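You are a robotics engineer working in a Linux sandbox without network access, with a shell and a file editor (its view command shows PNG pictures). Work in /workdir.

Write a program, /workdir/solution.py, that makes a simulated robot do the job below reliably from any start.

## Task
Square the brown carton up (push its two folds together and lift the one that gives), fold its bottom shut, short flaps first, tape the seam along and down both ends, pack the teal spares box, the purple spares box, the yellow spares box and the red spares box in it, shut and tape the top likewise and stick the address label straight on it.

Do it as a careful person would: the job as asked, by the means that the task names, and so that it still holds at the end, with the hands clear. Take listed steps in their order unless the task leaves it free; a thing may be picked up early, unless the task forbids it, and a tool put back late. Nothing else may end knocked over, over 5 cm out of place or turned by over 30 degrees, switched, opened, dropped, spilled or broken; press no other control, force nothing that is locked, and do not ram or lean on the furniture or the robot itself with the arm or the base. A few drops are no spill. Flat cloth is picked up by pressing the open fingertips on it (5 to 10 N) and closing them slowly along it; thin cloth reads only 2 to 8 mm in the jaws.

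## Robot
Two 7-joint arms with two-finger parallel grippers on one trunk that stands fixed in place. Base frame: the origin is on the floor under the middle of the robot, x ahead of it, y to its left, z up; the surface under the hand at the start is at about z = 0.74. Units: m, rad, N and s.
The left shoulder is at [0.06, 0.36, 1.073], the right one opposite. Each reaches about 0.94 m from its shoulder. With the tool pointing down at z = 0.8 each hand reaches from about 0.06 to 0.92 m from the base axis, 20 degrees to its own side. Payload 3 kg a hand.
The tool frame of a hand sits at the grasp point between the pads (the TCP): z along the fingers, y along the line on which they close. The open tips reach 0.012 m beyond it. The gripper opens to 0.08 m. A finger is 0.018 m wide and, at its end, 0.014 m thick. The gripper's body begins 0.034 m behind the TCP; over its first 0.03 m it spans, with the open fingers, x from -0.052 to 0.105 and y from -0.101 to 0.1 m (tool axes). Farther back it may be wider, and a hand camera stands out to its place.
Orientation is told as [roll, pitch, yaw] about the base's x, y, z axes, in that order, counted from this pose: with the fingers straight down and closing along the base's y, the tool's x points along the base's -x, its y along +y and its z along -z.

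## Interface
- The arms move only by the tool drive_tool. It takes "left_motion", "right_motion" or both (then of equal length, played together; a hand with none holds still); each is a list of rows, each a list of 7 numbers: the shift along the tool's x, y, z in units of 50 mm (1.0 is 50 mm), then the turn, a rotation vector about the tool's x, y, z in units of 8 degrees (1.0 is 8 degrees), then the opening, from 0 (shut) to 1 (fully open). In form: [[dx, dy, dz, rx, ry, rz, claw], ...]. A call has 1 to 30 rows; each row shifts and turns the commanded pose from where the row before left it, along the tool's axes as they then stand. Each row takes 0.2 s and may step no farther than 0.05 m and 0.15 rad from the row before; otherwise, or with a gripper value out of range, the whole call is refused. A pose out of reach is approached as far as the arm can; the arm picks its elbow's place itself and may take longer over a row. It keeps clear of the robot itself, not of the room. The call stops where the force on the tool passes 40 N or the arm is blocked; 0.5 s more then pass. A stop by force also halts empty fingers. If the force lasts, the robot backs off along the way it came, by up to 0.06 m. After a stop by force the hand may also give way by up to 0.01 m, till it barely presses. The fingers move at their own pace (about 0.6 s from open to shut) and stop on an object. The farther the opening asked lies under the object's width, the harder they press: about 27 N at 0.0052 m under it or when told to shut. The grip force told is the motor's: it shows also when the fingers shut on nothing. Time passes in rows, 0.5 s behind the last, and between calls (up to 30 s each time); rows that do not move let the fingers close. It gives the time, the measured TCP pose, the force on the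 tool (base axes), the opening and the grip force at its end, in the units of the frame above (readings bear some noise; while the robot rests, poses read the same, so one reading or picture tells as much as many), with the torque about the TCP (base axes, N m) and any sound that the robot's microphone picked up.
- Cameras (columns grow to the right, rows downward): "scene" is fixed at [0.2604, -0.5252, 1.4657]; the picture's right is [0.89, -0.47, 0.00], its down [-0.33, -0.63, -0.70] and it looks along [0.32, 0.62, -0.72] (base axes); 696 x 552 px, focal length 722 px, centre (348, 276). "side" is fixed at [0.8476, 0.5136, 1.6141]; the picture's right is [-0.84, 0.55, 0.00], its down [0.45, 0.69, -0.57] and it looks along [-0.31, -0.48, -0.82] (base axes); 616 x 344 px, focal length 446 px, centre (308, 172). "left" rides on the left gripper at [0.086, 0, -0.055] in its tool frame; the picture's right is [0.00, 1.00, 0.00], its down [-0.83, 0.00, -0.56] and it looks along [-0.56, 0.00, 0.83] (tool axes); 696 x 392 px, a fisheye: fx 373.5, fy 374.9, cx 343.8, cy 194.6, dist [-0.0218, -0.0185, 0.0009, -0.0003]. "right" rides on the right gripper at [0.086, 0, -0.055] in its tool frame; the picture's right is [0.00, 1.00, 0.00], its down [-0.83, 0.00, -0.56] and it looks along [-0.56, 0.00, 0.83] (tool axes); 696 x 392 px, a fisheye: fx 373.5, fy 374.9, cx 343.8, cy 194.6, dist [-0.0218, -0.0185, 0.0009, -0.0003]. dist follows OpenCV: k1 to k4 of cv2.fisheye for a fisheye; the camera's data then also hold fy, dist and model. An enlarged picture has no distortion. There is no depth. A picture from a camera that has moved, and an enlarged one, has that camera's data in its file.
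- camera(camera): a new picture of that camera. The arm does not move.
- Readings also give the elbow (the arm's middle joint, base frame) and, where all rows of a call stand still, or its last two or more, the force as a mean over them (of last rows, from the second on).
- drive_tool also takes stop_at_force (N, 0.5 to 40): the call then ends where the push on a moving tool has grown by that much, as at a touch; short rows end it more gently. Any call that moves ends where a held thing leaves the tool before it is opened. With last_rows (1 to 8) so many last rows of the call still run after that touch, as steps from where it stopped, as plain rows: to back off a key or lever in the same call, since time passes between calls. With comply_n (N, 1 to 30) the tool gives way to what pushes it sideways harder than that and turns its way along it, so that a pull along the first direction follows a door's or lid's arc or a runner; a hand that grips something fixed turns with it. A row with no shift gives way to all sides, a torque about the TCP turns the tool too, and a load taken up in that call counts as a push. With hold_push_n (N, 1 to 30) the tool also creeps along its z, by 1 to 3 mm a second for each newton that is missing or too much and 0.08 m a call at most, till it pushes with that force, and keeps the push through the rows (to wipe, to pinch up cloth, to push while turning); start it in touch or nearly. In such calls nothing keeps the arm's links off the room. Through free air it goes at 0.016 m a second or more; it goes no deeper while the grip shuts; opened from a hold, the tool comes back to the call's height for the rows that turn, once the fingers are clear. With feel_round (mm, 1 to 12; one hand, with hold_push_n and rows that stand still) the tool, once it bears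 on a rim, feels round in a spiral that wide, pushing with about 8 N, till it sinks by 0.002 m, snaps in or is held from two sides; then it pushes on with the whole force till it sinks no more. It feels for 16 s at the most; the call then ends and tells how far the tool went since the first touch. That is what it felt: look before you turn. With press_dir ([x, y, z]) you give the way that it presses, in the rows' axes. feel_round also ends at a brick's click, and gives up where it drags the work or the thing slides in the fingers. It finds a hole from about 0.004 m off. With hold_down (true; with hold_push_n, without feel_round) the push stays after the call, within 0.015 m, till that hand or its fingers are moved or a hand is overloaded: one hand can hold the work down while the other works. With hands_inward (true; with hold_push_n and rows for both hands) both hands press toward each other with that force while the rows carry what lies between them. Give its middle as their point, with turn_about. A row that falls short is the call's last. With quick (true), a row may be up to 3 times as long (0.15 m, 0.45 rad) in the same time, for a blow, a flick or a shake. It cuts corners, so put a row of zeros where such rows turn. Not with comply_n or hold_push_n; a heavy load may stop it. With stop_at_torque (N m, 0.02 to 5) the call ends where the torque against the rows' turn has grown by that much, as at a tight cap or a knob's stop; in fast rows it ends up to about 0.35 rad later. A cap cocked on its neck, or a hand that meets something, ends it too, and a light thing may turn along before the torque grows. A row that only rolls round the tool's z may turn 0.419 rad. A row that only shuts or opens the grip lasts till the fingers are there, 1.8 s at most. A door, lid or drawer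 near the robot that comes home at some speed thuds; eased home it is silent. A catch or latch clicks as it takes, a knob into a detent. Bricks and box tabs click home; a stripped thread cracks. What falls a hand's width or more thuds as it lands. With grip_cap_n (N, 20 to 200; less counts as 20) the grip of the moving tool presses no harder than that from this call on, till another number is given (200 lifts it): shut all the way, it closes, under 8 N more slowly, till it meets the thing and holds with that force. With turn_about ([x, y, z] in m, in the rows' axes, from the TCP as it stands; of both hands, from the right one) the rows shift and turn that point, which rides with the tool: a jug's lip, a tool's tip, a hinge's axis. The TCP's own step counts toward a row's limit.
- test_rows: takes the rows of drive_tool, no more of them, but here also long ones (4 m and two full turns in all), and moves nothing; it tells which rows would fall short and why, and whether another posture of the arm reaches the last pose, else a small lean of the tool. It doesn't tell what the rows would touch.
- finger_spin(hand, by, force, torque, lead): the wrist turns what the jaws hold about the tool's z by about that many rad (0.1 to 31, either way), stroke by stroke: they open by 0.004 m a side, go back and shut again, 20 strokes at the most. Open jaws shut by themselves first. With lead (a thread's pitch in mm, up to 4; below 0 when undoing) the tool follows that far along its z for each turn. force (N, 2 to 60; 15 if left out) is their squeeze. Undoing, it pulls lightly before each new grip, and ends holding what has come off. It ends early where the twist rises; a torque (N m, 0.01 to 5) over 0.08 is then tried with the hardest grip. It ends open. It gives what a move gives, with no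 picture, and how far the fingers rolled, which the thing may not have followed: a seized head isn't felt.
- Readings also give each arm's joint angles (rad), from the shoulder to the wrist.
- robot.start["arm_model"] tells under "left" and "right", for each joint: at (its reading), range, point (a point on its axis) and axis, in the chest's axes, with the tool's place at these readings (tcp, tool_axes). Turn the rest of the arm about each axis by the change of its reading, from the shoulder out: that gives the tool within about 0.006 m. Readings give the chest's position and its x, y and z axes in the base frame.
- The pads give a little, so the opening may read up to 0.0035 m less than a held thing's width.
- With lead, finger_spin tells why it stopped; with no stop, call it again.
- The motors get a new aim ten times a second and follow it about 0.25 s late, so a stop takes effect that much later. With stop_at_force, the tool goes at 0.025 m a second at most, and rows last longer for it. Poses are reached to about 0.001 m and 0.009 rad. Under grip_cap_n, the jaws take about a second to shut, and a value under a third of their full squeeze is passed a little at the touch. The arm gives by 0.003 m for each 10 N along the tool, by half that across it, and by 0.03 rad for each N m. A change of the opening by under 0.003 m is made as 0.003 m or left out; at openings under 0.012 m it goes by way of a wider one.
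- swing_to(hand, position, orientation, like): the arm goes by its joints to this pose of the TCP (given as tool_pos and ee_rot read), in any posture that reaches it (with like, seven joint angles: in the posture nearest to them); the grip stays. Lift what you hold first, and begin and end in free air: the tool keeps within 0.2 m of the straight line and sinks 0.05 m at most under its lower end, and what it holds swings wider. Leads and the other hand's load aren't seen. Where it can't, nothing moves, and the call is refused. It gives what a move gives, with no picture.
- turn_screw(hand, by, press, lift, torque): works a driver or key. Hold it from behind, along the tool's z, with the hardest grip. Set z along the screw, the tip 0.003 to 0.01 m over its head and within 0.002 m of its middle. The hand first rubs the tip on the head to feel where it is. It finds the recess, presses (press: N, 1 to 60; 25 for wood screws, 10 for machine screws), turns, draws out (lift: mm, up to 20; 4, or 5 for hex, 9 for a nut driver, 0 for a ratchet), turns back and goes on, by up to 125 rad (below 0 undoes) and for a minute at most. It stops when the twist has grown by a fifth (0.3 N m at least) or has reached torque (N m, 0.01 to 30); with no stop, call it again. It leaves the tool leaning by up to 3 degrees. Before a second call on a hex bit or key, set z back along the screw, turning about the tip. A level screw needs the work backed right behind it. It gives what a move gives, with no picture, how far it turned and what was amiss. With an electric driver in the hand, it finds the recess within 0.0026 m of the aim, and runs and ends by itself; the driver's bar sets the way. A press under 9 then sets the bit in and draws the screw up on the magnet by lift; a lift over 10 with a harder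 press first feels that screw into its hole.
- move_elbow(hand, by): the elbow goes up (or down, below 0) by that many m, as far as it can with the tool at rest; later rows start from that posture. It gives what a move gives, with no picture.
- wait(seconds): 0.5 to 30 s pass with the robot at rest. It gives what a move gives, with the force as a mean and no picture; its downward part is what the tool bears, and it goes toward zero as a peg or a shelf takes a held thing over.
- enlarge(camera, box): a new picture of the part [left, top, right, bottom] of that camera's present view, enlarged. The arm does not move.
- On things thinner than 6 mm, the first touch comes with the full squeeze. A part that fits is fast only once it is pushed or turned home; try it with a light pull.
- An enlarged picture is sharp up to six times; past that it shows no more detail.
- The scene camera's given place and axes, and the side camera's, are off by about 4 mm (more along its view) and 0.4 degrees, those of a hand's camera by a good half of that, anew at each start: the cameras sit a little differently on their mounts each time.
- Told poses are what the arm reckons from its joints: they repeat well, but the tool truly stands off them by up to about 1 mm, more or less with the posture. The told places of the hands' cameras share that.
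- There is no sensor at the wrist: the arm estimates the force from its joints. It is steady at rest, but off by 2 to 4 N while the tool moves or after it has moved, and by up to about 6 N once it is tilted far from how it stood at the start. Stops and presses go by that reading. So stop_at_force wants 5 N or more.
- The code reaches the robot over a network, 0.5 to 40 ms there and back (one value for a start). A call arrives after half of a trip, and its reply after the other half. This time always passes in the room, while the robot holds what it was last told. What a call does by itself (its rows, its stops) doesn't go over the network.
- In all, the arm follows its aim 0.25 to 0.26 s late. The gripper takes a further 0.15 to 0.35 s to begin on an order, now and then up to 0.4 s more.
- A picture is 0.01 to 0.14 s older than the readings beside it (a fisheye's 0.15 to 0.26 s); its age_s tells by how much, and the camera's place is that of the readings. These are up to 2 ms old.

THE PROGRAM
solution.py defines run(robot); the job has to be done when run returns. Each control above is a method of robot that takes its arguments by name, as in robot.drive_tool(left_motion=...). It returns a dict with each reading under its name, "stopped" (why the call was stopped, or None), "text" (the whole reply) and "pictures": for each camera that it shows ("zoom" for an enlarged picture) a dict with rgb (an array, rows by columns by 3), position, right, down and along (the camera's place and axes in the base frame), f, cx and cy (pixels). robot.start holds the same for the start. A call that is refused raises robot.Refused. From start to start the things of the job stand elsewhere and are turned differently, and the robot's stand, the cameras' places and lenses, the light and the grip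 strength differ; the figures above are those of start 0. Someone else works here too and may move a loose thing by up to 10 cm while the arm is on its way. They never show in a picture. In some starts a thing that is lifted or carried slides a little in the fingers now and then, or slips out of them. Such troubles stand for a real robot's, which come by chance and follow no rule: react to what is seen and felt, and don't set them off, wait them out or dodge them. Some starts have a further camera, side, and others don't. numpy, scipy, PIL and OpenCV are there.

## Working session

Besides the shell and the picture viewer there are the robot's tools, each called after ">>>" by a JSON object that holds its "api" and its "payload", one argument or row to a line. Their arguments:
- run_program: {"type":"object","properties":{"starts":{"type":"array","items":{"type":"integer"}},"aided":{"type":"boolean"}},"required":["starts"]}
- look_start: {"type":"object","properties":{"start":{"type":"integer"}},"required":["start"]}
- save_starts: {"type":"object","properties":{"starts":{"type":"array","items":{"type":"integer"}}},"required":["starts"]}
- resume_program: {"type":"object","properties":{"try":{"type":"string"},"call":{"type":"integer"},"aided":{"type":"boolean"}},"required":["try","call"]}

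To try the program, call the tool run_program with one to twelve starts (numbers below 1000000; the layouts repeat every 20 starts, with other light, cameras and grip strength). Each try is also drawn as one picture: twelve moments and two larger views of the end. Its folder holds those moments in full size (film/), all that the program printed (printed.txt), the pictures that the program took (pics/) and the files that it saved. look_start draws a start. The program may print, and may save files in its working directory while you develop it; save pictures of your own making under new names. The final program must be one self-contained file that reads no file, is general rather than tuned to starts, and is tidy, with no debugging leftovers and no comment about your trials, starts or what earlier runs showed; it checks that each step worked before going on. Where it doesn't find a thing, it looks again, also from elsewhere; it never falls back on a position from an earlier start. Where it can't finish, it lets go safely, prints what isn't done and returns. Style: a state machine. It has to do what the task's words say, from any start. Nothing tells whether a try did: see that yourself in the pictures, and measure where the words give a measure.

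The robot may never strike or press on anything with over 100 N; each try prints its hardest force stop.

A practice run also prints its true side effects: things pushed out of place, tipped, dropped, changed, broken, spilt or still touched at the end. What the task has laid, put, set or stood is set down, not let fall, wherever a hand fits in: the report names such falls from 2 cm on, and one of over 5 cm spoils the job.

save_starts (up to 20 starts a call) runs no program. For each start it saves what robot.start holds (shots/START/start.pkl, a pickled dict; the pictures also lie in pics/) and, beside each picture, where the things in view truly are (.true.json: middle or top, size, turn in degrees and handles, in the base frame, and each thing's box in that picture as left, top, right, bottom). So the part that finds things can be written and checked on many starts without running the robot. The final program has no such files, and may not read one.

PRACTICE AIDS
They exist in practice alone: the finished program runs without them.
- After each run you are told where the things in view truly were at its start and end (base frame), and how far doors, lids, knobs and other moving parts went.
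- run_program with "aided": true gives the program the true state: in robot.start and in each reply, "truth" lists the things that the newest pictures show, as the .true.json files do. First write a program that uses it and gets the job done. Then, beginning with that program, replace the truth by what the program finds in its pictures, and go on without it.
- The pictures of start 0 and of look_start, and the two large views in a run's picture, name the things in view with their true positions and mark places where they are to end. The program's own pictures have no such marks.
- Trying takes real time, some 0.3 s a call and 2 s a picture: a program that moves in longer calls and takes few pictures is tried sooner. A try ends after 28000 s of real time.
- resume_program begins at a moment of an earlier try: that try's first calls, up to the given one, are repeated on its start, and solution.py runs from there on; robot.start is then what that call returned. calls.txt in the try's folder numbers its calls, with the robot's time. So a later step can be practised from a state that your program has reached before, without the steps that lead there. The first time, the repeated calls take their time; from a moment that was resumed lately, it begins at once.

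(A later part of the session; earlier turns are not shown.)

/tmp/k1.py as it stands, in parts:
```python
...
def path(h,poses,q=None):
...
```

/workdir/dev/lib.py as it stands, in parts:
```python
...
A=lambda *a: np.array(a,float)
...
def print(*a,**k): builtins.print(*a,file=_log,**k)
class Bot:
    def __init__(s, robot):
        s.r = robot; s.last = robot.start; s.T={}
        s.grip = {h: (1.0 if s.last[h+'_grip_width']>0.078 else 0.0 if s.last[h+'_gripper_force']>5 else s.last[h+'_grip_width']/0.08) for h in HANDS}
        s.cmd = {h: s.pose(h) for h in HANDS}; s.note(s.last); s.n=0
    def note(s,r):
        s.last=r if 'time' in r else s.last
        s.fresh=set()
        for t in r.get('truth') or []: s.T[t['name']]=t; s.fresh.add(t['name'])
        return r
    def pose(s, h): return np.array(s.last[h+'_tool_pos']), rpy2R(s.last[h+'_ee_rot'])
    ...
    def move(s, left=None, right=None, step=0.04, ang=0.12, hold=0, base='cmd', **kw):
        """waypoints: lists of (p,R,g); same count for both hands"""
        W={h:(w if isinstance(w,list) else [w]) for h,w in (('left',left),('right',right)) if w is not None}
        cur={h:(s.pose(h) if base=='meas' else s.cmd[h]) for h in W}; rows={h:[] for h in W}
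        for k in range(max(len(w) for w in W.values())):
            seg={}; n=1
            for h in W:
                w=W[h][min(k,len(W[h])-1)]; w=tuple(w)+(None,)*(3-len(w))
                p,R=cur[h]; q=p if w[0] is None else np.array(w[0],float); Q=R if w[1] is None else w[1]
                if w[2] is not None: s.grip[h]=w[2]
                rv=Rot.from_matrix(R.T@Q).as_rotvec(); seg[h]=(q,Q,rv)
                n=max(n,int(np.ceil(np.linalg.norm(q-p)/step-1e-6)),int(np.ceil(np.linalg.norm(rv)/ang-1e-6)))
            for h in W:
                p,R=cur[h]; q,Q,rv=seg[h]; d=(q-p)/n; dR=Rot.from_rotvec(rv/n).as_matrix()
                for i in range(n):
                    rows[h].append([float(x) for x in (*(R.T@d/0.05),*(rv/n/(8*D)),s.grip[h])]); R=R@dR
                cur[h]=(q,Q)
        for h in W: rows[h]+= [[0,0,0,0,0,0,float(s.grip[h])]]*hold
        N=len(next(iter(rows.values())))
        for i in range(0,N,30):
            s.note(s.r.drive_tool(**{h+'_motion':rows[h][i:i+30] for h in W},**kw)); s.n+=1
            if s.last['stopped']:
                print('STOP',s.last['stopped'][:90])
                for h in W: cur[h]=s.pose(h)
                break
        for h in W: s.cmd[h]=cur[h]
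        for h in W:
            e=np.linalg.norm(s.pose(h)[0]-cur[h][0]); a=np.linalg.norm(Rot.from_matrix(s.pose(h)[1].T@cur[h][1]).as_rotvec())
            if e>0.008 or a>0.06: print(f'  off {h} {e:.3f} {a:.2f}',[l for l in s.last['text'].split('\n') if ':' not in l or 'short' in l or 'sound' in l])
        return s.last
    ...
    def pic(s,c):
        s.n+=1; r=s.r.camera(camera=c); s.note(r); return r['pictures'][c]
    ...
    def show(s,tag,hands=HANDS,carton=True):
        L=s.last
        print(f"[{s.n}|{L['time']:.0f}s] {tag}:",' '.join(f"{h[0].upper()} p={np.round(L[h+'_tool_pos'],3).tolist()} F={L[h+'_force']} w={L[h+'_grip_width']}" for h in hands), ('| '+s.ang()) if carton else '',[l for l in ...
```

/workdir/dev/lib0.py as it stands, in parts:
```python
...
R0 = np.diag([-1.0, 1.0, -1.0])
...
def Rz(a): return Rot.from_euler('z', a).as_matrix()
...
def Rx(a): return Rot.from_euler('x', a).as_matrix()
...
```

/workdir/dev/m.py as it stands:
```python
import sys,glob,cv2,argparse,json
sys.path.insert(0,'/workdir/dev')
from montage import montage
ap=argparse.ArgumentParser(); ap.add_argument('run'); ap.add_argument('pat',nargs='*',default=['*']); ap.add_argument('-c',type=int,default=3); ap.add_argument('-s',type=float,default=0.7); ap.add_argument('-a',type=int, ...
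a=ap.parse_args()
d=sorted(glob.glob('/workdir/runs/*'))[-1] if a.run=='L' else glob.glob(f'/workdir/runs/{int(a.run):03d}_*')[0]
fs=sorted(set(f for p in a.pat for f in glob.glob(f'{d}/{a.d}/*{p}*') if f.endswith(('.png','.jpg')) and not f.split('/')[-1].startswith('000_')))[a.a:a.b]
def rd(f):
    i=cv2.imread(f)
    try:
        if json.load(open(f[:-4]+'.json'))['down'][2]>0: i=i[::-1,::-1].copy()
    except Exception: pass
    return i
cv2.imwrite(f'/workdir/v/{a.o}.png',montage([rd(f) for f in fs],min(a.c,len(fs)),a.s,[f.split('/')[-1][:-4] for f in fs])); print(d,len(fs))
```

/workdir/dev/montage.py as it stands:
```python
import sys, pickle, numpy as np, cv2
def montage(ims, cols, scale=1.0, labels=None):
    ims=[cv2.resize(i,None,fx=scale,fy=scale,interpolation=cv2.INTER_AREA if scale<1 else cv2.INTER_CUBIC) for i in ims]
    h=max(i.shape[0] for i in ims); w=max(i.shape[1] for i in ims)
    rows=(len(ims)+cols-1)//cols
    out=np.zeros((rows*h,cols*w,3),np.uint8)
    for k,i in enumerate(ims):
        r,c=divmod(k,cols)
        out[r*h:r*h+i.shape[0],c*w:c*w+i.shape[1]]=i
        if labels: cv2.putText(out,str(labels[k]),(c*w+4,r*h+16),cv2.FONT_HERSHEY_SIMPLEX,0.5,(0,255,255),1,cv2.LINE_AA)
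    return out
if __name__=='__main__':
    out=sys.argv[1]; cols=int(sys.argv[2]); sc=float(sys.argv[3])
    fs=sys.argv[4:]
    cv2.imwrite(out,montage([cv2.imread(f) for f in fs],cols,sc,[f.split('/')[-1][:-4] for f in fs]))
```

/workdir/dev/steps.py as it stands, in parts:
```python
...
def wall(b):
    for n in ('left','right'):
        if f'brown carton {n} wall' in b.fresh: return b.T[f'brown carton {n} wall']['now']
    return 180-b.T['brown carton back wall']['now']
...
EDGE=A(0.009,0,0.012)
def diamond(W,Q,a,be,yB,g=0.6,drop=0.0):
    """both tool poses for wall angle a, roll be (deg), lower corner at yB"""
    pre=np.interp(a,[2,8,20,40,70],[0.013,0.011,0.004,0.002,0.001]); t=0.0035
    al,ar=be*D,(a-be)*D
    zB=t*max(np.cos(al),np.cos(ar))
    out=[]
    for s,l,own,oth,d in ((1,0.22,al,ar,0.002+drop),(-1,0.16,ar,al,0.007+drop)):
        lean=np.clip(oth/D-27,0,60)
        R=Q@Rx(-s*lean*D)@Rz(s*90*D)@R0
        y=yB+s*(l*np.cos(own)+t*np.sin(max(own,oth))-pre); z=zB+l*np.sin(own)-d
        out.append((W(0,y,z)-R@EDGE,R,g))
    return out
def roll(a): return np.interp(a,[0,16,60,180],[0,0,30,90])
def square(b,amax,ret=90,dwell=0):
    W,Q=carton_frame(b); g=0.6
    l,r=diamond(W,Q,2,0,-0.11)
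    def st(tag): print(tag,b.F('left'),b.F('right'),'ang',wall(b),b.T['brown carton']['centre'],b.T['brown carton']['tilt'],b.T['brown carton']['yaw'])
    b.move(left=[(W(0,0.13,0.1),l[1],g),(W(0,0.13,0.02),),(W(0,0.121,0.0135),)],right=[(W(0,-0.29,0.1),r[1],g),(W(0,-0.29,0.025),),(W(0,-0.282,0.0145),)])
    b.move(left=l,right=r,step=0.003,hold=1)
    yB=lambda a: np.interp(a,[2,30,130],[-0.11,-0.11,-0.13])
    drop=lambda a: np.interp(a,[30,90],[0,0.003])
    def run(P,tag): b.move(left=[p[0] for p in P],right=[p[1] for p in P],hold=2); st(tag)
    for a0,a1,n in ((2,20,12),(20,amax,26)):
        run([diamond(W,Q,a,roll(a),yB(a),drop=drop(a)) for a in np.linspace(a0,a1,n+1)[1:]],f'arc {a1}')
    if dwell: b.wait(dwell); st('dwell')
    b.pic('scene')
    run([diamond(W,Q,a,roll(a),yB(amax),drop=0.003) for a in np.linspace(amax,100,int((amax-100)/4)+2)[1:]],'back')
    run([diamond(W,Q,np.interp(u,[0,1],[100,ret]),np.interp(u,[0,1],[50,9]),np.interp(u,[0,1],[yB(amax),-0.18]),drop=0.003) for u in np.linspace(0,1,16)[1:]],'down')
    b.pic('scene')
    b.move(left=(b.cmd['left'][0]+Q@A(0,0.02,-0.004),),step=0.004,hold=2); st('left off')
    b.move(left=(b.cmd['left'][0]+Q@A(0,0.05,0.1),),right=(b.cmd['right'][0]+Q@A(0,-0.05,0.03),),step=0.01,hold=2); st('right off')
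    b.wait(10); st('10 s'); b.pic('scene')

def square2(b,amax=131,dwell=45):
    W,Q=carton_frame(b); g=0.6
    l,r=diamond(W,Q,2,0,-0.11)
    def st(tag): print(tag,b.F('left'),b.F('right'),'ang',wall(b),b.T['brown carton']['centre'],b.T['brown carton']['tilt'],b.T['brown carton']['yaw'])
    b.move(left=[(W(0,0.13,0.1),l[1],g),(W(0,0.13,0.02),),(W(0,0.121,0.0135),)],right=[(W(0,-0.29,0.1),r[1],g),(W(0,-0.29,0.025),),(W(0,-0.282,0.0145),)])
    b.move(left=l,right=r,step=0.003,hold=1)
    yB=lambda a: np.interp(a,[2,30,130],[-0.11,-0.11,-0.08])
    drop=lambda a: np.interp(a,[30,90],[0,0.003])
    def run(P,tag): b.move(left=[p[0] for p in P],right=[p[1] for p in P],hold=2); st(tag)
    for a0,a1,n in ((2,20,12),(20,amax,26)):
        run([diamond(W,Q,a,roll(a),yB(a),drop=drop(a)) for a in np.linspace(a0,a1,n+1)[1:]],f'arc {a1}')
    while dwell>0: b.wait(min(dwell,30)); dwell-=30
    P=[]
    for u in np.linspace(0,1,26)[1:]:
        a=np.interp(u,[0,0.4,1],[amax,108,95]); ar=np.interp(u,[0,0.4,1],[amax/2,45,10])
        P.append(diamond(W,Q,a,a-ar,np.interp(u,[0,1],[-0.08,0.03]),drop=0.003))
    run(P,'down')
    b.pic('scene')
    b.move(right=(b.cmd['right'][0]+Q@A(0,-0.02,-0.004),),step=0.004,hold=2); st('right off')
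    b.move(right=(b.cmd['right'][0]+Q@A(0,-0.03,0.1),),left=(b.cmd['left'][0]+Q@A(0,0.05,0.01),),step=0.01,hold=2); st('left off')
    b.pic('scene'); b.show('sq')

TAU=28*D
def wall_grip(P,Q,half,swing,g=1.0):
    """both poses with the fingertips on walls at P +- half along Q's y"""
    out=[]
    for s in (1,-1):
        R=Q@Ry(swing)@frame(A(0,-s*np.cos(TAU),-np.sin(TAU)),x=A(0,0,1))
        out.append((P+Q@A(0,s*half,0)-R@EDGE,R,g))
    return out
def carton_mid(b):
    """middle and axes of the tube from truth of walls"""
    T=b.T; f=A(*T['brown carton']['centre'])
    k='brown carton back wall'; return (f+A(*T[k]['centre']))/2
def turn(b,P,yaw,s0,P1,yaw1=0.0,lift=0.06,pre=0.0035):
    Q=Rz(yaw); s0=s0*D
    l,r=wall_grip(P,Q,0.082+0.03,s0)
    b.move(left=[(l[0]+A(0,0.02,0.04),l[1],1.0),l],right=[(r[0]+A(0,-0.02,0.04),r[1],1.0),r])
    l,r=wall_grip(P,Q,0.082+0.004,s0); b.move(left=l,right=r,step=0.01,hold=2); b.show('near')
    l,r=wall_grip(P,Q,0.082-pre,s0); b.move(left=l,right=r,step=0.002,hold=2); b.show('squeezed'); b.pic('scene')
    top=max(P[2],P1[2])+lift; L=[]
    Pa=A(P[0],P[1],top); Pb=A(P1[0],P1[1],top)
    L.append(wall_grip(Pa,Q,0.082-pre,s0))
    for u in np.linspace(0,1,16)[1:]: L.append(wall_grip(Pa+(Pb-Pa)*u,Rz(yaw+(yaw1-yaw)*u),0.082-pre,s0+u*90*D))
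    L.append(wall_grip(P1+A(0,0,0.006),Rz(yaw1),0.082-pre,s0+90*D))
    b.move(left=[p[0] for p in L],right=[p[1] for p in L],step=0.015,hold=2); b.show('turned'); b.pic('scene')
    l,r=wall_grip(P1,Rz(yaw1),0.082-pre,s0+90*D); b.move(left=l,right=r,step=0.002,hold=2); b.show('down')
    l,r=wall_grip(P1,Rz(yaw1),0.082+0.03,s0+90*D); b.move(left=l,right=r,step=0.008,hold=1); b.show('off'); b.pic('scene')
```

View /workdir/v/m.png

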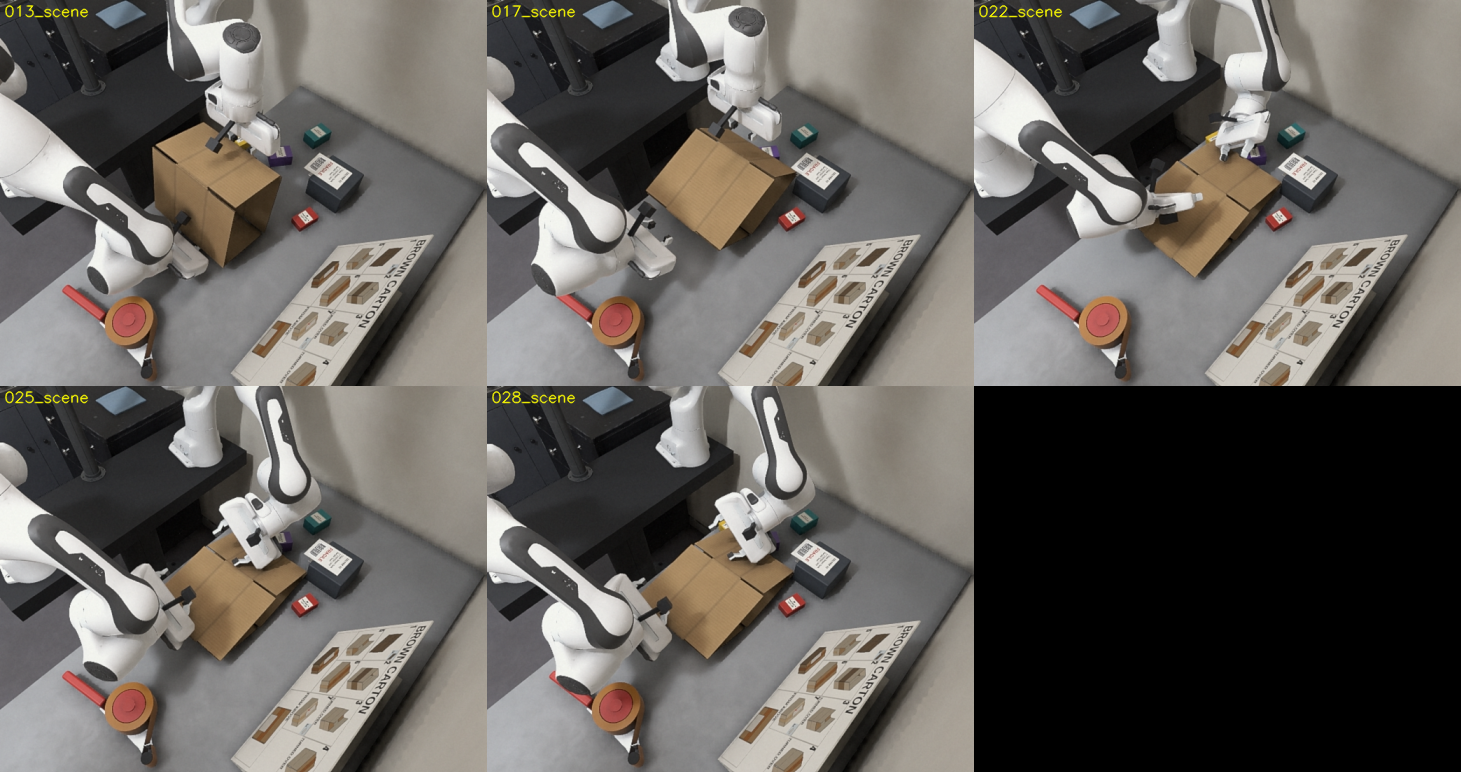

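```bash
cd /workdir; python3 - <<'E'
s=open('dev/steps.py').read()
s=s.replace("lean=np.clip(oth/D-27,0,60)","lean=np.clip(oth/D-28,0,52)")
s=s.replace("yB=lambda a: np.interp(a,[2,30,130],[-0.11,-0.11,-0.08])","yB=lambda a: np.interp(a,[2,40,70,130],[-0.11,-0.11,-0.085,0.01])")
s=s.replace("[amax,108,95]); ar=np.interp(u,[0,0.4,1],[amax/2,45,10])","[amax,108,93]); ar=np.interp(u,[0,0.4,1],[amax/2,45,12])")
s=s.replace("np.interp(u,[0,1],[-0.08,0.03])","0.01")
s=s.replace("""    b.move(right=(b.cmd['right'][0]+Q@A(0,-0.02,-0.004),),step=0.004,hold=2); st('right off')
    b.move(right=(b.cmd['right'][0]+Q@A(0,-0.03,0.1),),left=(b.cmd['left'][0]+Q@A(0,0.05,0.01),),step=0.01,hold=2); st('left off')
""","""    b.move(right=(b.cmd['right'][0]+Q@A(0,-0.04,0),),left=(b.cmd['left'][0]+Q@A(0,0.03,0),),step=0.004,hold=2); st('off')
    b.move(right=(b.cmd['right'][0]+Q@A(0,-0.03,0.08),),left=(b.cmd['left'][0]+Q@A(0,0.04,0),),step=0.02,hold=2); st('away')
""")
open('dev/steps.py','w').write(s)
E
cat > solution.py <<'E'
import sys; sys.path.insert(0,'/workdir/dev')
from steps import *
def run(robot):
    b = Bot(robot)
    square2(b)
    if abs(wall(b)-90)>12: return
    P=carton_mid(b); print(P); P[2]=0.74+0.125
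    turn(b,P,(b.T['brown carton']['yaw']+90)*D,-45,A(0.53,-0.08,0.74+0.131))
E
```

```text
(no output)
```

>>> {"api": "run_program", "payload": {
  "starts": [19],
  "aided": true
}}

```text
start 19: the program ran to its end; ended at 72 s after 11 calls; force stops 0; side effects: none; picture: runs/017_start19/film.png
truly, at the start (base frame, m): brown carton middle [0.573, -0.035, 0.742], turned -90.0 degrees; teal spares box middle [0.604, 0.352, 0.76], turned 169.0 degrees; brown carton inside top [0.528, -0.035, 0.823], turned -90.0 degrees; purple spares box middle [0.569, 0.201, 0.761], turned 141.0 degrees; yellow spares box middle [0.436, 0.169, 0.756], turned 78.0 degrees; red spares box middle [0.763, 0.076, 0.752], turned 166.0 degrees; address label middle [0.73, 0.215, 0.815], turned -90.0 degrees; brown carton back wall middle [0.573, -0.195, 0.751], turned to 178.0 degrees (shut 90.0, open 0.0); brown carton back top flap middle [0.664, -0.195, 0.751], turned to 0.0 degrees (shut 90.0, open 0.0); brown carton back bottom flap middle [0.482, -0.195, 0.751], turned to 0.0 degrees (shut 90.0, open 0.0); brown carton front top flap middle [0.664, -0.035, 0.742], turned to 0.0 degrees (shut 90.0, open 0.0); brown carton left wall middle [0.573, -0.005, 0.748], turned to 2.0 degrees (shut 90.0, open 0.0); brown carton left top flap middle [0.66, -0.005, 0.748], turned to 0.0 degrees (shut 90.0, open 0.0); red tape gun middle [0.604, -0.441, 0.769], turned 10.0 degrees; brown carton front bottom flap middle [0.482, -0.035, 0.742], turned to 0.0 degrees (shut 90.0, open 0.0); brown carton left bottom flap middle [0.486, -0.005, 0.748], turned to 0.0 degrees (shut 90.0, open 0.0)
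truly, at the end (base frame, m): brown carton middle [0.573, -0.003, 0.849], turned -89.0 degrees; teal spares box middle [0.604, 0.352, 0.76], turned 169.0 degrees; brown carton inside top [0.529, -0.082, 0.871], turned -89.0 degrees; purple spares box middle [0.569, 0.201, 0.761], turned 141.0 degrees; yellow spares box middle [0.436, 0.169, 0.756], turned 78.0 degrees; red spares box middle [0.763, 0.076, 0.752], turned 166.0 degrees; address label middle [0.73, 0.215, 0.815], turned -90.0 degrees; brown carton back wall middle [0.575, -0.166, 0.85], turned to 106.1 degrees (shut 90.0, open 0.0); brown carton back bottom flap middle [0.483, -0.168, 0.85], turned to 0.0 degrees (shut 90.0, open 0.0); brown carton back top flap middle [0.666, -0.165, 0.85], turned to 0.0 degrees (shut 90.0, open 0.0); brown carton left wall middle [0.573, -0.054, 0.957], turned to 73.9 degrees (shut 90.0, open 0.0); brown carton left top flap middle [0.661, -0.053, 0.957], turned to 0.0 degrees (shut 90.0, open 0.0); brown carton left bottom flap middle [0.486, -0.055, 0.957], turned to 0.0 degrees (shut 90.0, open 0.0); brown carton front top flap middle [0.664, -0.002, 0.849], turned to 0.0 degrees (shut 90.0, open 0.0); brown carton front bottom flap middle [0.481, -0.004, 0.849], turned to 0.0 degrees (shut 90.0, open 0.0); brown carton right wall middle [0.574, -0.115, 0.742], turned to 73.9 degrees (shut 90.0, open 0.0)
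truly, parts that move: brown carton back wall turns from 90 (shut) to 0 (open) degrees: 178 at the start, 50.1 to 178 on the way, 106.1 at the end; brown carton back top flap turns from 90 (shut) to 0 (open) degrees: 0 at the start, 0 to 0 on the way, 0 at the end; brown carton back bottom flap turns from 90 (shut) to 0 (open) degrees: 0 at the start, 0 to 0 on the way, 0 at the end; brown carton front top flap turns from 90 (shut) to 0 (open) degrees: 0 at the start, 0 to 0 on the way, 0 at the end; brown carton left wall turns from 90 (shut) to 0 (open) degrees: 2 at the start, 2 to 129.9 on the way, 73.9 at the end; brown carton left top flap turns from 90 (shut) to 0 (open) degrees: 0 at the start, 0 to 0 on the way, 0 at the end; brown carton front bottom flap turns from 90 (shut) to 0 (open) degrees: 0 at the start, 0 to 0 on the way, 0 at the end; brown carton left bottom flap turns from 90 (shut) to 0 (open) degrees: 0 at the start, 0 to 0 on the way, 0 at the end
```

```bash
cd /workdir; dev/L; python3 dev/m.py L scene -c 3 -s 0.6
```

```text
== /workdir/runs/017_start19
  off left 0.012 0.01 []
  off right 0.012 0.01 []
arc 20 [-0.8  7.6 -2.7] [ 1.  -7.6  0.9] ang 18.4 [0.574, -0.034, 0.748] 2 -90.0
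arc 131 [-0.1  0.9 -0.3] [ 1.6 -1.4  0.2] ang 129.8 [0.574, 0.019, 0.838] 62 -90.0
down [-0.9  1.9  5.1] [2.5 0.1 0.8] ang 90.0 [0.573, -0.01, 0.85] 78 -90.0
off [-0.7 -1.4 -0.2] [1.  0.8 1. ] ang 73.9 [0.573, -0.003, 0.849] 74 -89.0
away [-0.8 -1.5  0.4] [2.  0.  1.1] ang 73.9 [0.573, -0.003, 0.849] 74 -89.0
[11|72s] sq: L p=[0.573, 0.091, 0.968] F=[-0.8, -1.5, 0.4] w=0.048 R p=[0.573, -0.27, 0.847] F=[2.0, 0.0, 1.1] w=0.048 | rw=73.9 lw=73.9 bw=106.1 lb=0 rb? fb=0 bb=0 lt=0 rt? ft=0 bt=0 C=[0.573, -0.003, 0.849] yaw -89.0 tilt 74 
/workdir/runs/017_start19 2
```

View /workdir/v/m.png

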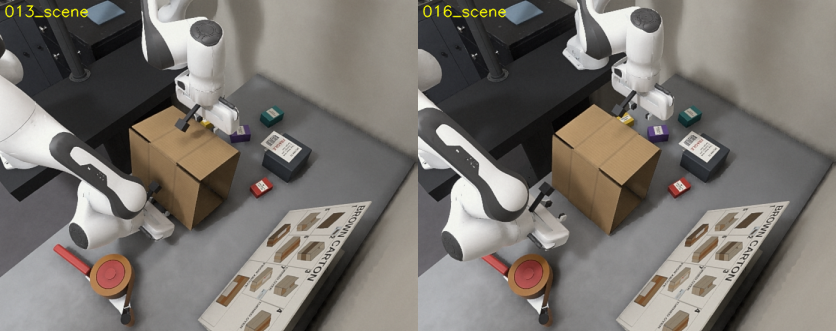

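```bash
cd /workdir; python3 - <<'E'
s=open('dev/steps.py').read()
a=s.index("    b.move(right=(b.cmd['right'][0]+Q@A(0,-0.04,0),),left=(b.cmd['left'][0]+Q@A(0,0.03,0),)")
e=s.index("TAU=28*D")
s=s[:a]+"""    yF=0.01-0.006
    Rl=b.cmd['left'][1]
    b.move(right=(b.cmd['right'][0]+Q@A(0,-0.04,0),),left=(W(0,yF+0.008,0.213)-Rl@EDGE,),step=0.004,hold=2); st('off')
    P=W(0,yF-0.082,0.125)
    l0,r0=wall_grip(W(0,yF-0.082,0.19),Q,0.09,0,0.6); l,_=wall_grip(P,Q,0.09,-45*D); _,r=wall_grip(P,Q,0.10,-45*D)
    _,r0=wall_grip(W(0,yF-0.082,0.11),Q,0.11,0,0.6)
    b.move(left=[l0,l],right=[r0,r],step=0.02,hold=2); st('ready')
    b.pic('scene'); b.show('sq')
    return P,Q

"""+s[e:]
s=s.replace("""    l,r=wall_grip(P,Q,0.082+0.03,s0)
    b.move(left=[(l[0]+A(0,0.02,0.04),l[1],1.0),l],right=[(r[0]+A(0,-0.02,0.04),r[1],1.0),r])
""","""    if approach:
        l,r=wall_grip(P,Q,0.082+0.03,s0)
        b.move(left=[(l[0]+A(0,0.02,0.04),l[1],1.0),l],right=[(r[0]+A(0,-0.02,0.04),r[1],1.0),r])
""").replace("lift=0.06,pre=0.0035):","lift=0.06,pre=0.0035,approach=True):")
open('dev/steps.py','w').write(s)
E
cat > solution.py <<'E'
import sys; sys.path.insert(0,'/workdir/dev')
from steps import *
def run(robot):
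    b = Bot(robot)
    P,Q=square2(b)
    if abs(wall(b)-90)>12: return
    print(P,carton_mid(b))
    turn(b,P,np.arctan2(Q[1,0],Q[0,0]),-45,A(0.53,-0.08,0.74+0.131),approach=False)
E
```

```text
(no output)
```

>>> {"api": "run_program", "payload": {
  "starts": [19],
  "aided": true
}}

```text
start 19: the program ran to its end; ended at 94 s after 21 calls; force stops 4, the hardest at 45 N; side effects: none; picture: runs/018_start19/film.png
truly, at the start (base frame, m): brown carton middle [0.573, -0.035, 0.742], turned -90.0 degrees; teal spares box middle [0.604, 0.352, 0.76], turned 169.0 degrees; brown carton inside top [0.528, -0.035, 0.823], turned -90.0 degrees; purple spares box middle [0.569, 0.201, 0.761], turned 141.0 degrees; yellow spares box middle [0.436, 0.169, 0.756], turned 78.0 degrees; red spares box middle [0.763, 0.076, 0.752], turned 166.0 degrees; address label middle [0.73, 0.215, 0.815], turned -90.0 degrees; brown carton back wall middle [0.573, -0.195, 0.751], turned to 178.0 degrees (shut 90.0, open 0.0); brown carton back top flap middle [0.664, -0.195, 0.751], turned to 0.0 degrees (shut 90.0, open 0.0); brown carton back bottom flap middle [0.482, -0.195, 0.751], turned to 0.0 degrees (shut 90.0, open 0.0); brown carton front top flap middle [0.664, -0.035, 0.742], turned to 0.0 degrees (shut 90.0, open 0.0); brown carton left wall middle [0.573, -0.005, 0.748], turned to 2.0 degrees (shut 90.0, open 0.0); brown carton left top flap middle [0.66, -0.005, 0.748], turned to 0.0 degrees (shut 90.0, open 0.0); red tape gun middle [0.604, -0.441, 0.769], turned 10.0 degrees; brown carton front bottom flap middle [0.482, -0.035, 0.742], turned to 0.0 degrees (shut 90.0, open 0.0); brown carton left bottom flap middle [0.486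, -0.005, 0.748], turned to 0.0 degrees (shut 90.0, open 0.0)
truly, at the end (base frame, m): brown carton middle [0.587, 0.021, 0.852], turned -90.0 degrees; teal spares box middle [0.604, 0.352, 0.76], turned 169.0 degrees; brown carton inside top [0.543, -0.06, 0.865], turned -90.0 degrees; purple spares box middle [0.569, 0.201, 0.761], turned 141.0 degrees; yellow spares box middle [0.436, 0.169, 0.756], turned 78.0 degrees; red spares box middle [0.763, 0.076, 0.752], turned 166.0 degrees; address label middle [0.73, 0.215, 0.815], turned -90.0 degrees; brown carton front bottom flap middle [0.496, 0.019, 0.852], turned to 1.4 degrees (shut 90.0, open 0.0); brown carton back bottom flap middle [0.496, -0.142, 0.853], turned to 1.5 degrees (shut 90.0, open 0.0); brown carton back wall middle [0.588, -0.143, 0.853], turned to 98.9 degrees (shut 90.0, open 0.0); brown carton left bottom flap middle [0.5, -0.044, 0.963], turned to 0.0 degrees (shut 90.0, open 0.0); brown carton left wall middle [0.587, -0.044, 0.963], turned to 81.1 degrees (shut 90.0, open 0.0); brown carton front top flap middle [0.678, 0.021, 0.852], turned to 0.0 degrees (shut 90.0, open 0.0); brown carton back top flap middle [0.679, -0.142, 0.853], turned to 0.0 degrees (shut 90.0, open 0.0); brown carton right wall middle [0.587, -0.078, 0.742], turned to 81.1 degrees (shut 90.0, open 0.0); brown carton left top flap middle [0.675, -0.044, 0.963], turned to 0.0 degrees (shut 90.0, open 0.0)
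truly, parts that move: brown carton back wall turns from 90 (shut) to 0 (open) degrees: 178 at the start, 49.7 to 178 on the way, 98.9 at the end; brown carton back top flap turns from 90 (shut) to 0 (open) degrees: 0 at the start, 0 to 0 on the way, 0 at the end; brown carton back bottom flap turns from 90 (shut) to 0 (open) degrees: 0 at the start, 0 to 2.4 on the way, 1.5 at the end; brown carton front top flap turns from 90 (shut) to 0 (open) degrees: 0 at the start, 0 to 0 on the way, 0 at the end; brown carton left wall turns from 90 (shut) to 0 (open) degrees: 2 at the start, 2 to 130.3 on the way, 81.1 at the end; brown carton left top flap turns from 90 (shut) to 0 (open) degrees: 0 at the start, 0 to 0 on the way, 0 at the end; brown carton front bottom flap turns from 90 (shut) to 0 (open) degrees: 0 at the start, 0 to 2.9 on the way, 1.4 at the end; brown carton left bottom flap turns from 90 (shut) to 0 (open) degrees: 0 at the start, 0 to 0 on the way, 0 at the end
```

```bash
cd /workdir; dev/L; python3 dev/m.py L scene -c 3 -s 0.6
```

```text
== /workdir/runs/018_start19
  off left 0.012 0.01 []
  off right 0.012 0.01 []
arc 20 [-1.   7.7 -3. ] [ 0.6 -8.   0.6] ang 18.0 [0.573, -0.034, 0.748] 2 -90.0
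arc 131 [ 0.1  1.1 -1. ] [ 1.7 -1.2  0.3] ang 130.3 [0.573, 0.018, 0.838] 63 -90.0
down [-1.2  2.9  6.5] [1.9 0.6 0.5] ang 89.9 [0.573, -0.009, 0.85] 78 -90.0
  off left 0.011 0.01 []
off [-3.7  2.  20.2] [ 1.   0.9 -0.4] ang 87.6 [0.573, -0.028, 0.853] 88 -91.0
STOP stopped in row 5 (left hand): the force on the tool passed its limit at 40 N (the readings
ready [-1.1 -0.8  7.2] [ 2.1 -0.1  1.6] ang 87.2 [0.573, -0.027, 0.853] 87 -90.0
[11|72s] sq: L p=[0.575, -0.013, 0.976] F=[-1.1, -0.8, 7.2] w=0.0481 R p=[0.573, -0.24, 0.794] F=[2.1, -0.1, 1.6] w=0.048 | rw=87.1 lw=87.1 bw=92.9 lb=0 rb? fb=0 bb=0 lt=0 rt? ft=0 bt=0 C=[0.573, -0.027, 0.853] yaw -90.0 tilt 87 
[ 0.573 -0.113  0.865] [ 0.573  -0.1085  0.8535]
STOP stopped in row 4 (left hand): the force on the tool passed its limit at 40 N (the readings
[12|73s] near: L p=[0.578, -0.014, 0.976] F=[-0.3, -0.2, 4.5] w=0.08 R p=[0.573, -0.235, 0.804] F=[2.2, 1.4, 1.3] w=0.08 | rw=87.5 lw=87.5 bw=92.5 lb=0 rb? fb=0 bb=0 lt=0 rt? ft=0 bt=0 C=[0.572, -0.029, 0.853] yaw -90.0 tilt 88 
STOP stopped in row 11 (left hand): the force on the tool passed its limit at 45 N (the reading
[13|76s] squeezed: L p=[0.578, -0.015, 0.978] F=[0.7, -1.3, 5.8] w=0.08 R p=[0.574, -0.232, 0.812] F=[0.8, 0.8, 0.8] w=0.08 | rw=87.7 lw=87.7 bw=92.3 lb=0 rb? fb=0 bb=0 lt=0 rt? ft=0 bt=0 C=[0.571, -0.029, 0.854] yaw -76.0 tilt 88 
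STOP stopped in row 4 (left hand): the force on the tool passed its limit at 42 N (the readings
[15|77s] turned: L p=[0.577, -0.016, 0.984] F=[1.3, -2.4, 5.3] w=0.0798 R p=[0.574, -0.225, 0.842] F=[2.8, 0.7, 1.8] w=0.08 | rw=87.8 lw=87.8 bw=92.2 lb=0 rb? fb=0 bb=0 lt=0 rt? ft=0 bt=0 C=[0.571, -0.031, 0.854] yaw -79.0 tilt 88 
[19|92s] down: L p=[0.53, 0.019, 0.867] F=[0.2, 5.7, 3.1] w=0.08 R p=[0.53, -0.176, 0.87] F=[1.1, -5.2, 0.1] w=0.08 | rw=89.9 lw=89.9 bw=90.1 lb=0 rb=1.2 fb=2.7 bb=2.4 lt? rt? ft=0 bt=0 C=[0.587, 0.004, 0.853] yaw -91.0 tilt 90 
[20|94s] off: L p=[0.529, 0.049, 0.868] F=[-0.4, -3.7, 3.1] w=0.08 R p=[0.529, -0.206, 0.87] F=[1.2, 2.0, 1.1] w=0.08 | rw=81.1 lw=81.1 bw=98.9 lb=0 rb=1.2 fb=1.4 bb=1.5 lt? rt? ft=0 bt=0 C=[0.587, 0.021, 0.852] yaw -90.0 tilt 81 
/workdir/runs/018_start19 5
```

View /workdir/v/m.png

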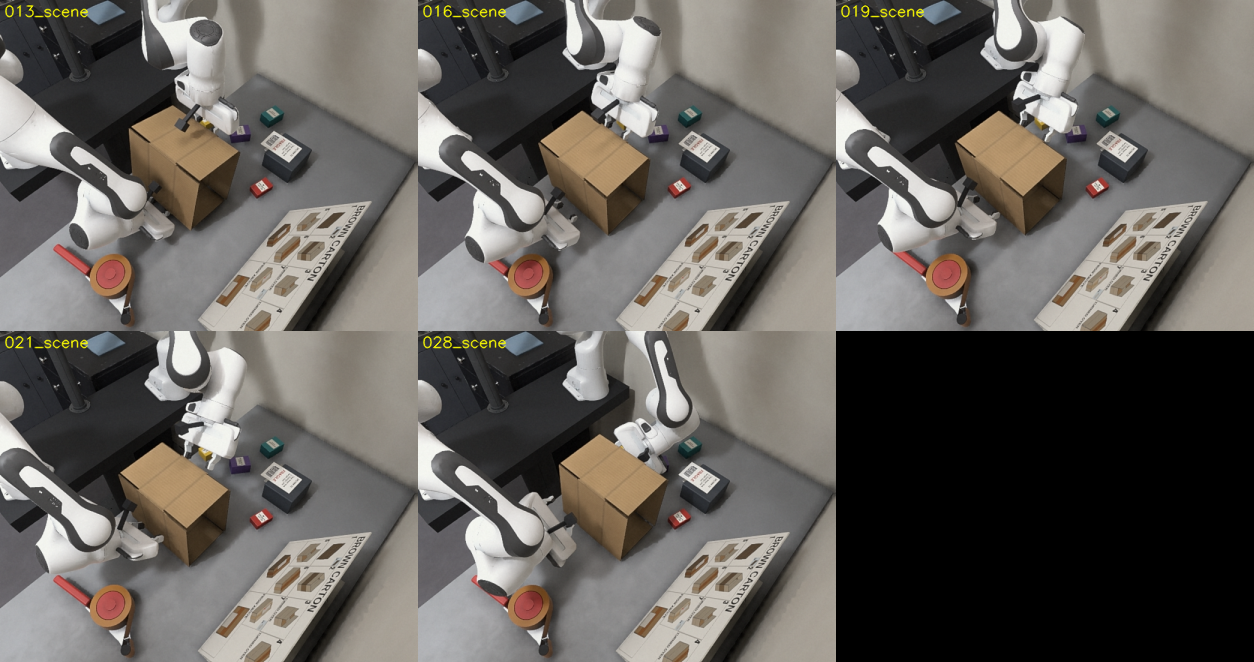

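```bash
cd /workdir; python3 - <<'E'
s=open('dev/steps.py').read()
a=s.index("def diamond("); e=s.index("def roll(a)")
s=s[:a]+'''def diamond(W,Q,a,be,yB,g=0.6,drop=0.0):
    """both tool poses for wall angle a, roll be (deg), lower corner at yB"""
    pre=np.interp(a,[2,8,20,40,70],[0.013,0.011,0.004,0.002,0.001]); t=0.0035
    al,ar=be*D,(a-be)*D
    zB=t*max(np.cos(al),np.cos(ar))
    out=[]
    for s,l,own,oth,d in ((1,0.22,al,ar,0.002+drop*1.4),(-1,0.16,ar,al,0.007+drop*0.6)):
        lean=np.clip(oth/D-28,0,52)
        R=Q@Rx(-s*lean*D)@Rz(s*90*D)@R0
        y=yB+s*(l*np.cos(own)+t*np.sin(max(own,oth))-pre); z=zB+l*np.sin(own)
        out.append((W(0,y,z)-R@(EDGE-A(0,0,d)),R,g))
    return out
'''+s[e:]
a=s.index("def square2")
t=s[a:].replace("drop=lambda a: np.interp(a,[30,90],[0,0.003])","drop=lambda a: np.interp(a,[20,60],[0,0.01])").replace("0.01,drop=0.003)","0.01,drop=0.01)").replace("W(0,yF+0.008,0.213)","W(0,yF+0.008,0.205)")
open('dev/steps.py','w').write(s[:a]+t)
s=open('dev/lib.py').read()
s=s.replace("                for h in W: cur[h]=s.pose(h)\n","                for h in W: cur[h]=s.pose(h)\n                if 'limit' in s.last['stopped'] and s.strict: s.pic('scene'); raise Halt()\n")
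s=s.replace("class Bot:\n","class Halt(Exception): pass\nclass Bot:\n    strict=True\n")
open('dev/lib.py','w').write(s)
E
cat > solution.py <<'E'
import sys; sys.path.insert(0,'/workdir/dev')
import exp
def run(robot):
    try: exp.main(exp.Bot(robot))
    except exp.Halt: exp.print('HALT')
E
cat > dev/exp.py <<'E'
from steps import *
def main(b):
    P,Q=square2(b)
    if abs(wall(b)-90)>12: return
    print(P,carton_mid(b))
    turn(b,P,np.arctan2(Q[1,0],Q[0,0]),-45,A(0.53,-0.08,0.74+0.131),approach=False)
E
```

```text
(no output)
```

>>> {"api": "run_program", "payload": {
  "starts": [19],
  "aided": true
}}

```text
start 19: the program ran to its end; ended at 13 s after 5 calls; force stops 1, the hardest at 40 N; side effects: spares right is still touched; spares left is still touched; picture: runs/019_start19/film.png
truly, at the start (base frame, m): brown carton middle [0.573, -0.035, 0.742], turned -90.0 degrees; teal spares box middle [0.604, 0.352, 0.76], turned 169.0 degrees; brown carton inside top [0.528, -0.035, 0.823], turned -90.0 degrees; purple spares box middle [0.569, 0.201, 0.761], turned 141.0 degrees; yellow spares box middle [0.436, 0.169, 0.756], turned 78.0 degrees; red spares box middle [0.763, 0.076, 0.752], turned 166.0 degrees; address label middle [0.73, 0.215, 0.815], turned -90.0 degrees; brown carton back wall middle [0.573, -0.195, 0.751], turned to 178.0 degrees (shut 90.0, open 0.0); brown carton back top flap middle [0.664, -0.195, 0.751], turned to 0.0 degrees (shut 90.0, open 0.0); brown carton back bottom flap middle [0.482, -0.195, 0.751], turned to 0.0 degrees (shut 90.0, open 0.0); brown carton front top flap middle [0.664, -0.035, 0.742], turned to 0.0 degrees (shut 90.0, open 0.0); brown carton left wall middle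 [0.573, -0.005, 0.748], turned to 2.0 degrees (shut 90.0, open 0.0); brown carton left top flap middle [0.66, -0.005, 0.748], turned to 0.0 degrees (shut 90.0, open 0.0); red tape gun middle [0.604, -0.441, 0.769], turned 10.0 degrees; brown carton front bottom flap middle [0.482, -0.035, 0.742], turned to 0.0 degrees (shut 90.0, open 0.0); brown carton left bottom flap middle [0.486, -0.005, 0.748], turned to 0.0 degrees (shut 90.0, open 0.0)
truly, at the end (base frame, m): brown carton middle [0.575, -0.027, 0.802], turned -90.0 degrees; teal spares box middle [0.604, 0.352, 0.76], turned 169.0 degrees; brown carton inside top [0.53, -0.071, 0.87], turned -90.0 degrees; purple spares box middle [0.569, 0.201, 0.761], turned 141.0 degrees; yellow spares box middle [0.436, 0.169, 0.756], turned 78.0 degrees; red spares box middle [0.763, 0.076, 0.752], turned 166.0 degrees; address label middle [0.73, 0.215, 0.815], turned -90.0 degrees; brown carton left wall middle [0.575, 0.002, 0.912], turned to 69.8 degrees (shut 90.0, open 0.0); brown carton back wall middle [0.575, -0.156, 0.902], turned to 110.2 degrees (shut 90.0, open 0.0); brown carton left top flap middle [0.662, 0.002, 0.913], turned to 0.0 degrees (shut 90.0, open 0.0); brown carton left bottom flap middle [0.487, 0.002, 0.912], turned to 0.0 degrees (shut 90.0, open 0.0); brown carton right top flap middle [0.663, -0.185, 0.791], turned to -0.0 degrees (shut 90.0, open 0.0); brown carton back bottom flap middle [0.484, -0.156, 0.901], turned to 0.0 degrees (shut 90.0, open 0.0); brown carton back top flap middle [0.666, -0.156, 0.902], turned to 0.0 degrees (shut 90.0, open 0.0); brown carton front top flap middle [0.667, -0.027, 0.802], turned to 0.0 degrees (shut 90.0, open 0.0); brown carton front bottom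 flap middle [0.484, -0.027, 0.801], turned to 0.0 degrees (shut 90.0, open 0.0)
truly, parts that move: brown carton back wall turns from 90 (shut) to 0 (open) degrees: 178 at the start, 110.2 to 178 on the way, 110.2 at the end; brown carton back top flap turns from 90 (shut) to 0 (open) degrees: 0 at the start, 0 to 0 on the way, 0 at the end; brown carton back bottom flap turns from 90 (shut) to 0 (open) degrees: 0 at the start, 0 to 0 on the way, 0 at the end; brown carton front top flap turns from 90 (shut) to 0 (open) degrees: 0 at the start, 0 to 0 on the way, 0 at the end; brown carton left wall turns from 90 (shut) to 0 (open) degrees: 2 at the start, 2 to 69.8 on the way, 69.8 at the end; brown carton left top flap turns from 90 (shut) to 0 (open) degrees: 0 at the start, 0 to 0 on the way, 0 at the end; brown carton front bottom flap turns from 90 (shut) to 0 (open) degrees: 0 at the start, 0 to 0 on the way, 0 at the end; brown carton left bottom flap turns from 90 (shut) to 0 (open) degrees: 0 at the start, 0 to 0 on the way, 0 at the end
```

```bash
cd /workdir; dev/L; python3 dev/m.py L scene -c 3 -s 0.6
```

```text
== /workdir/runs/019_start19
  off left 0.012 0.01 []
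  off right 0.012 0.01 []
arc 20 [-0.7  8.7 -2.8] [ 1.  -7.9  1.2] ang 16.6 [0.573, -0.033, 0.748] 1 -90.0
STOP stopped in row 15 (right hand): the force on the tool passed its limit at 40 N (the readin
HALT
/workdir/runs/019_start19 1
```

View /workdir/v/m.png

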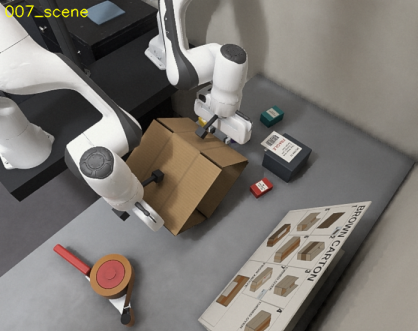

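```bash
cd /workdir; python3 - <<'E'
s=open('dev/steps.py').read()
a=s.index("def square2")
t=s[a:].replace("drop=lambda a: np.interp(a,[20,60],[0,0.01])","drop=lambda a: np.interp(a,[40,100,131],[0,0.002,0.006])").replace("    while dwell>0","    run([diamond(W,Q,amax,roll(amax),0.01,drop=d) for d in (0.008,0.01,0.012)],'deeper')\n    while dwell>0").replace("0.01,drop=0.01)","0.01,drop=np.interp(u,[0.4,1],[0.012,0.01]))")
open('dev/steps.py','w').write(s[:a]+t)
E
```

```text
(no output)
```

>>> {"api": "run_program", "payload": {
  "starts": [19],
  "aided": true
}}

```text
start 19: the program ran to its end; ended at 73 s after 12 calls; force stops 1, the hardest at 40 N; side effects: spares is still touched; picture: runs/020_start19/film.png
truly, at the start (base frame, m): brown carton middle [0.573, -0.035, 0.742], turned -90.0 degrees; teal spares box middle [0.604, 0.352, 0.76], turned 169.0 degrees; brown carton inside top [0.528, -0.035, 0.823], turned -90.0 degrees; purple spares box middle [0.569, 0.201, 0.761], turned 141.0 degrees; yellow spares box middle [0.436, 0.169, 0.756], turned 78.0 degrees; red spares box middle [0.763, 0.076, 0.752], turned 166.0 degrees; address label middle [0.73, 0.215, 0.815], turned -90.0 degrees; brown carton back wall middle [0.573, -0.195, 0.751], turned to 178.0 degrees (shut 90.0, open 0.0); brown carton back top flap middle [0.664, -0.195, 0.751], turned to 0.0 degrees (shut 90.0, open 0.0); brown carton back bottom flap middle [0.482, -0.195, 0.751], turned to 0.0 degrees (shut 90.0, open 0.0); brown carton front top flap middle [0.664, -0.035, 0.742], turned to 0.0 degrees (shut 90.0, open 0.0); brown carton left wall middle [0.573, -0.005, 0.748], turned to 2.0 degrees (shut 90.0, open 0.0); brown carton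 left top flap middle [0.66, -0.005, 0.748], turned to 0.0 degrees (shut 90.0, open 0.0); red tape gun middle [0.604, -0.441, 0.769], turned 10.0 degrees; brown carton front bottom flap middle [0.482, -0.035, 0.742], turned to 0.0 degrees (shut 90.0, open 0.0); brown carton left bottom flap middle [0.486, -0.005, 0.748], turned to 0.0 degrees (shut 90.0, open 0.0)
truly, at the end (base frame, m): brown carton middle [0.575, -0.037, 0.853], turned -90.0 degrees; teal spares box middle [0.604, 0.352, 0.76], turned 169.0 degrees; brown carton inside top [0.531, -0.118, 0.861], turned -90.0 degrees; purple spares box middle [0.569, 0.201, 0.761], turned 141.0 degrees; yellow spares box middle [0.436, 0.169, 0.756], turned 78.0 degrees; red spares box middle [0.763, 0.076, 0.752], turned 166.0 degrees; address label middle [0.73, 0.215, 0.815], turned -90.0 degrees; brown carton back wall middle [0.577, -0.2, 0.853], turned to 96.0 degrees (shut 90.0, open 0.0); brown carton left wall middle [0.576, -0.107, 0.964], turned to 84.0 degrees (shut 90.0, open 0.0); brown carton back bottom flap middle [0.486, -0.201, 0.853], turned to 0.0 degrees (shut 90.0, open 0.0); brown carton right wall middle [0.576, -0.13, 0.742], turned to 84.0 degrees (shut 90.0, open 0.0); brown carton back top flap middle [0.668, -0.199, 0.853], turned to 0.0 degrees (shut 90.0, open 0.0); brown carton left top flap middle [0.663, -0.106, 0.964], turned to 0.0 degrees (shut 90.0, open 0.0); brown carton left bottom flap middle [0.489, -0.108, 0.964], turned to 0.0 degrees (shut 90.0, open 0.0); brown carton right bottom flap middle [0.489, -0.131, 0.742], turned to 0.2 degrees (shut 90.0, open 0.0); brown carton right top flap middle [0.664, -0.129, 0.742], turned to 0.6 degrees (shut 90.0, open 0.0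)
truly, parts that move: brown carton back wall turns from 90 (shut) to 0 (open) degrees: 178 at the start, 45 to 178 on the way, 96 at the end; brown carton back top flap turns from 90 (shut) to 0 (open) degrees: 0 at the start, 0 to 0 on the way, 0 at the end; brown carton back bottom flap turns from 90 (shut) to 0 (open) degrees: 0 at the start, 0 to 0 on the way, 0 at the end; brown carton front top flap turns from 90 (shut) to 0 (open) degrees: 0 at the start, 0 to 0 on the way, 0 at the end; brown carton left wall turns from 90 (shut) to 0 (open) degrees: 2 at the start, 2 to 135 on the way, 84 at the end; brown carton left top flap turns from 90 (shut) to 0 (open) degrees: 0 at the start, 0 to 0 on the way, 0 at the end; brown carton front bottom flap turns from 90 (shut) to 0 (open) degrees: 0 at the start, 0 to 0 on the way, 0 at the end; brown carton left bottom flap turns from 90 (shut) to 0 (open) degrees: 0 at the start, 0 to 0 on the way, 0 at the end
```

```bash
cd /workdir; dev/L; python3 dev/m.py L scene -c 3 -s 0.6
```

```text
== /workdir/runs/020_start19
  off left 0.012 0.01 []
  off right 0.012 0.01 []
arc 20 [-0.9  7.7 -2.7] [ 1.1 -7.3  0.4] ang 17.9 [0.574, -0.034, 0.748] 1 -90.0
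arc 131 [-0.5  2.7  2.9] [ 1.6 -4.3  0.1] ang 135.0 [0.573, 0.011, 0.838] 62 -90.0
  off left 0.010 0.02 []
deeper [-4.1 11.6 17.1] [ 2.1 -6.4 -1.2] ang 135.0 [0.574, 0.011, 0.838] 62 -91.0
  off left 0.010 0.01 []
down [-0.3 11.8 16. ] [ -0.4 -11.7   5.2] ang 92.0 [0.575, -0.016, 0.848] 74 -90.0
  off left 0.018 0.02 []
off [-3.7  3.8 31.7] [0.8 0.8 1.2] ang 84.2 [0.575, -0.037, 0.853] 84 -90.0
STOP stopped in row 5 (left hand): the force on the tool passed its limit at 40 N (the readings
HALT
/workdir/runs/020_start19 2
```

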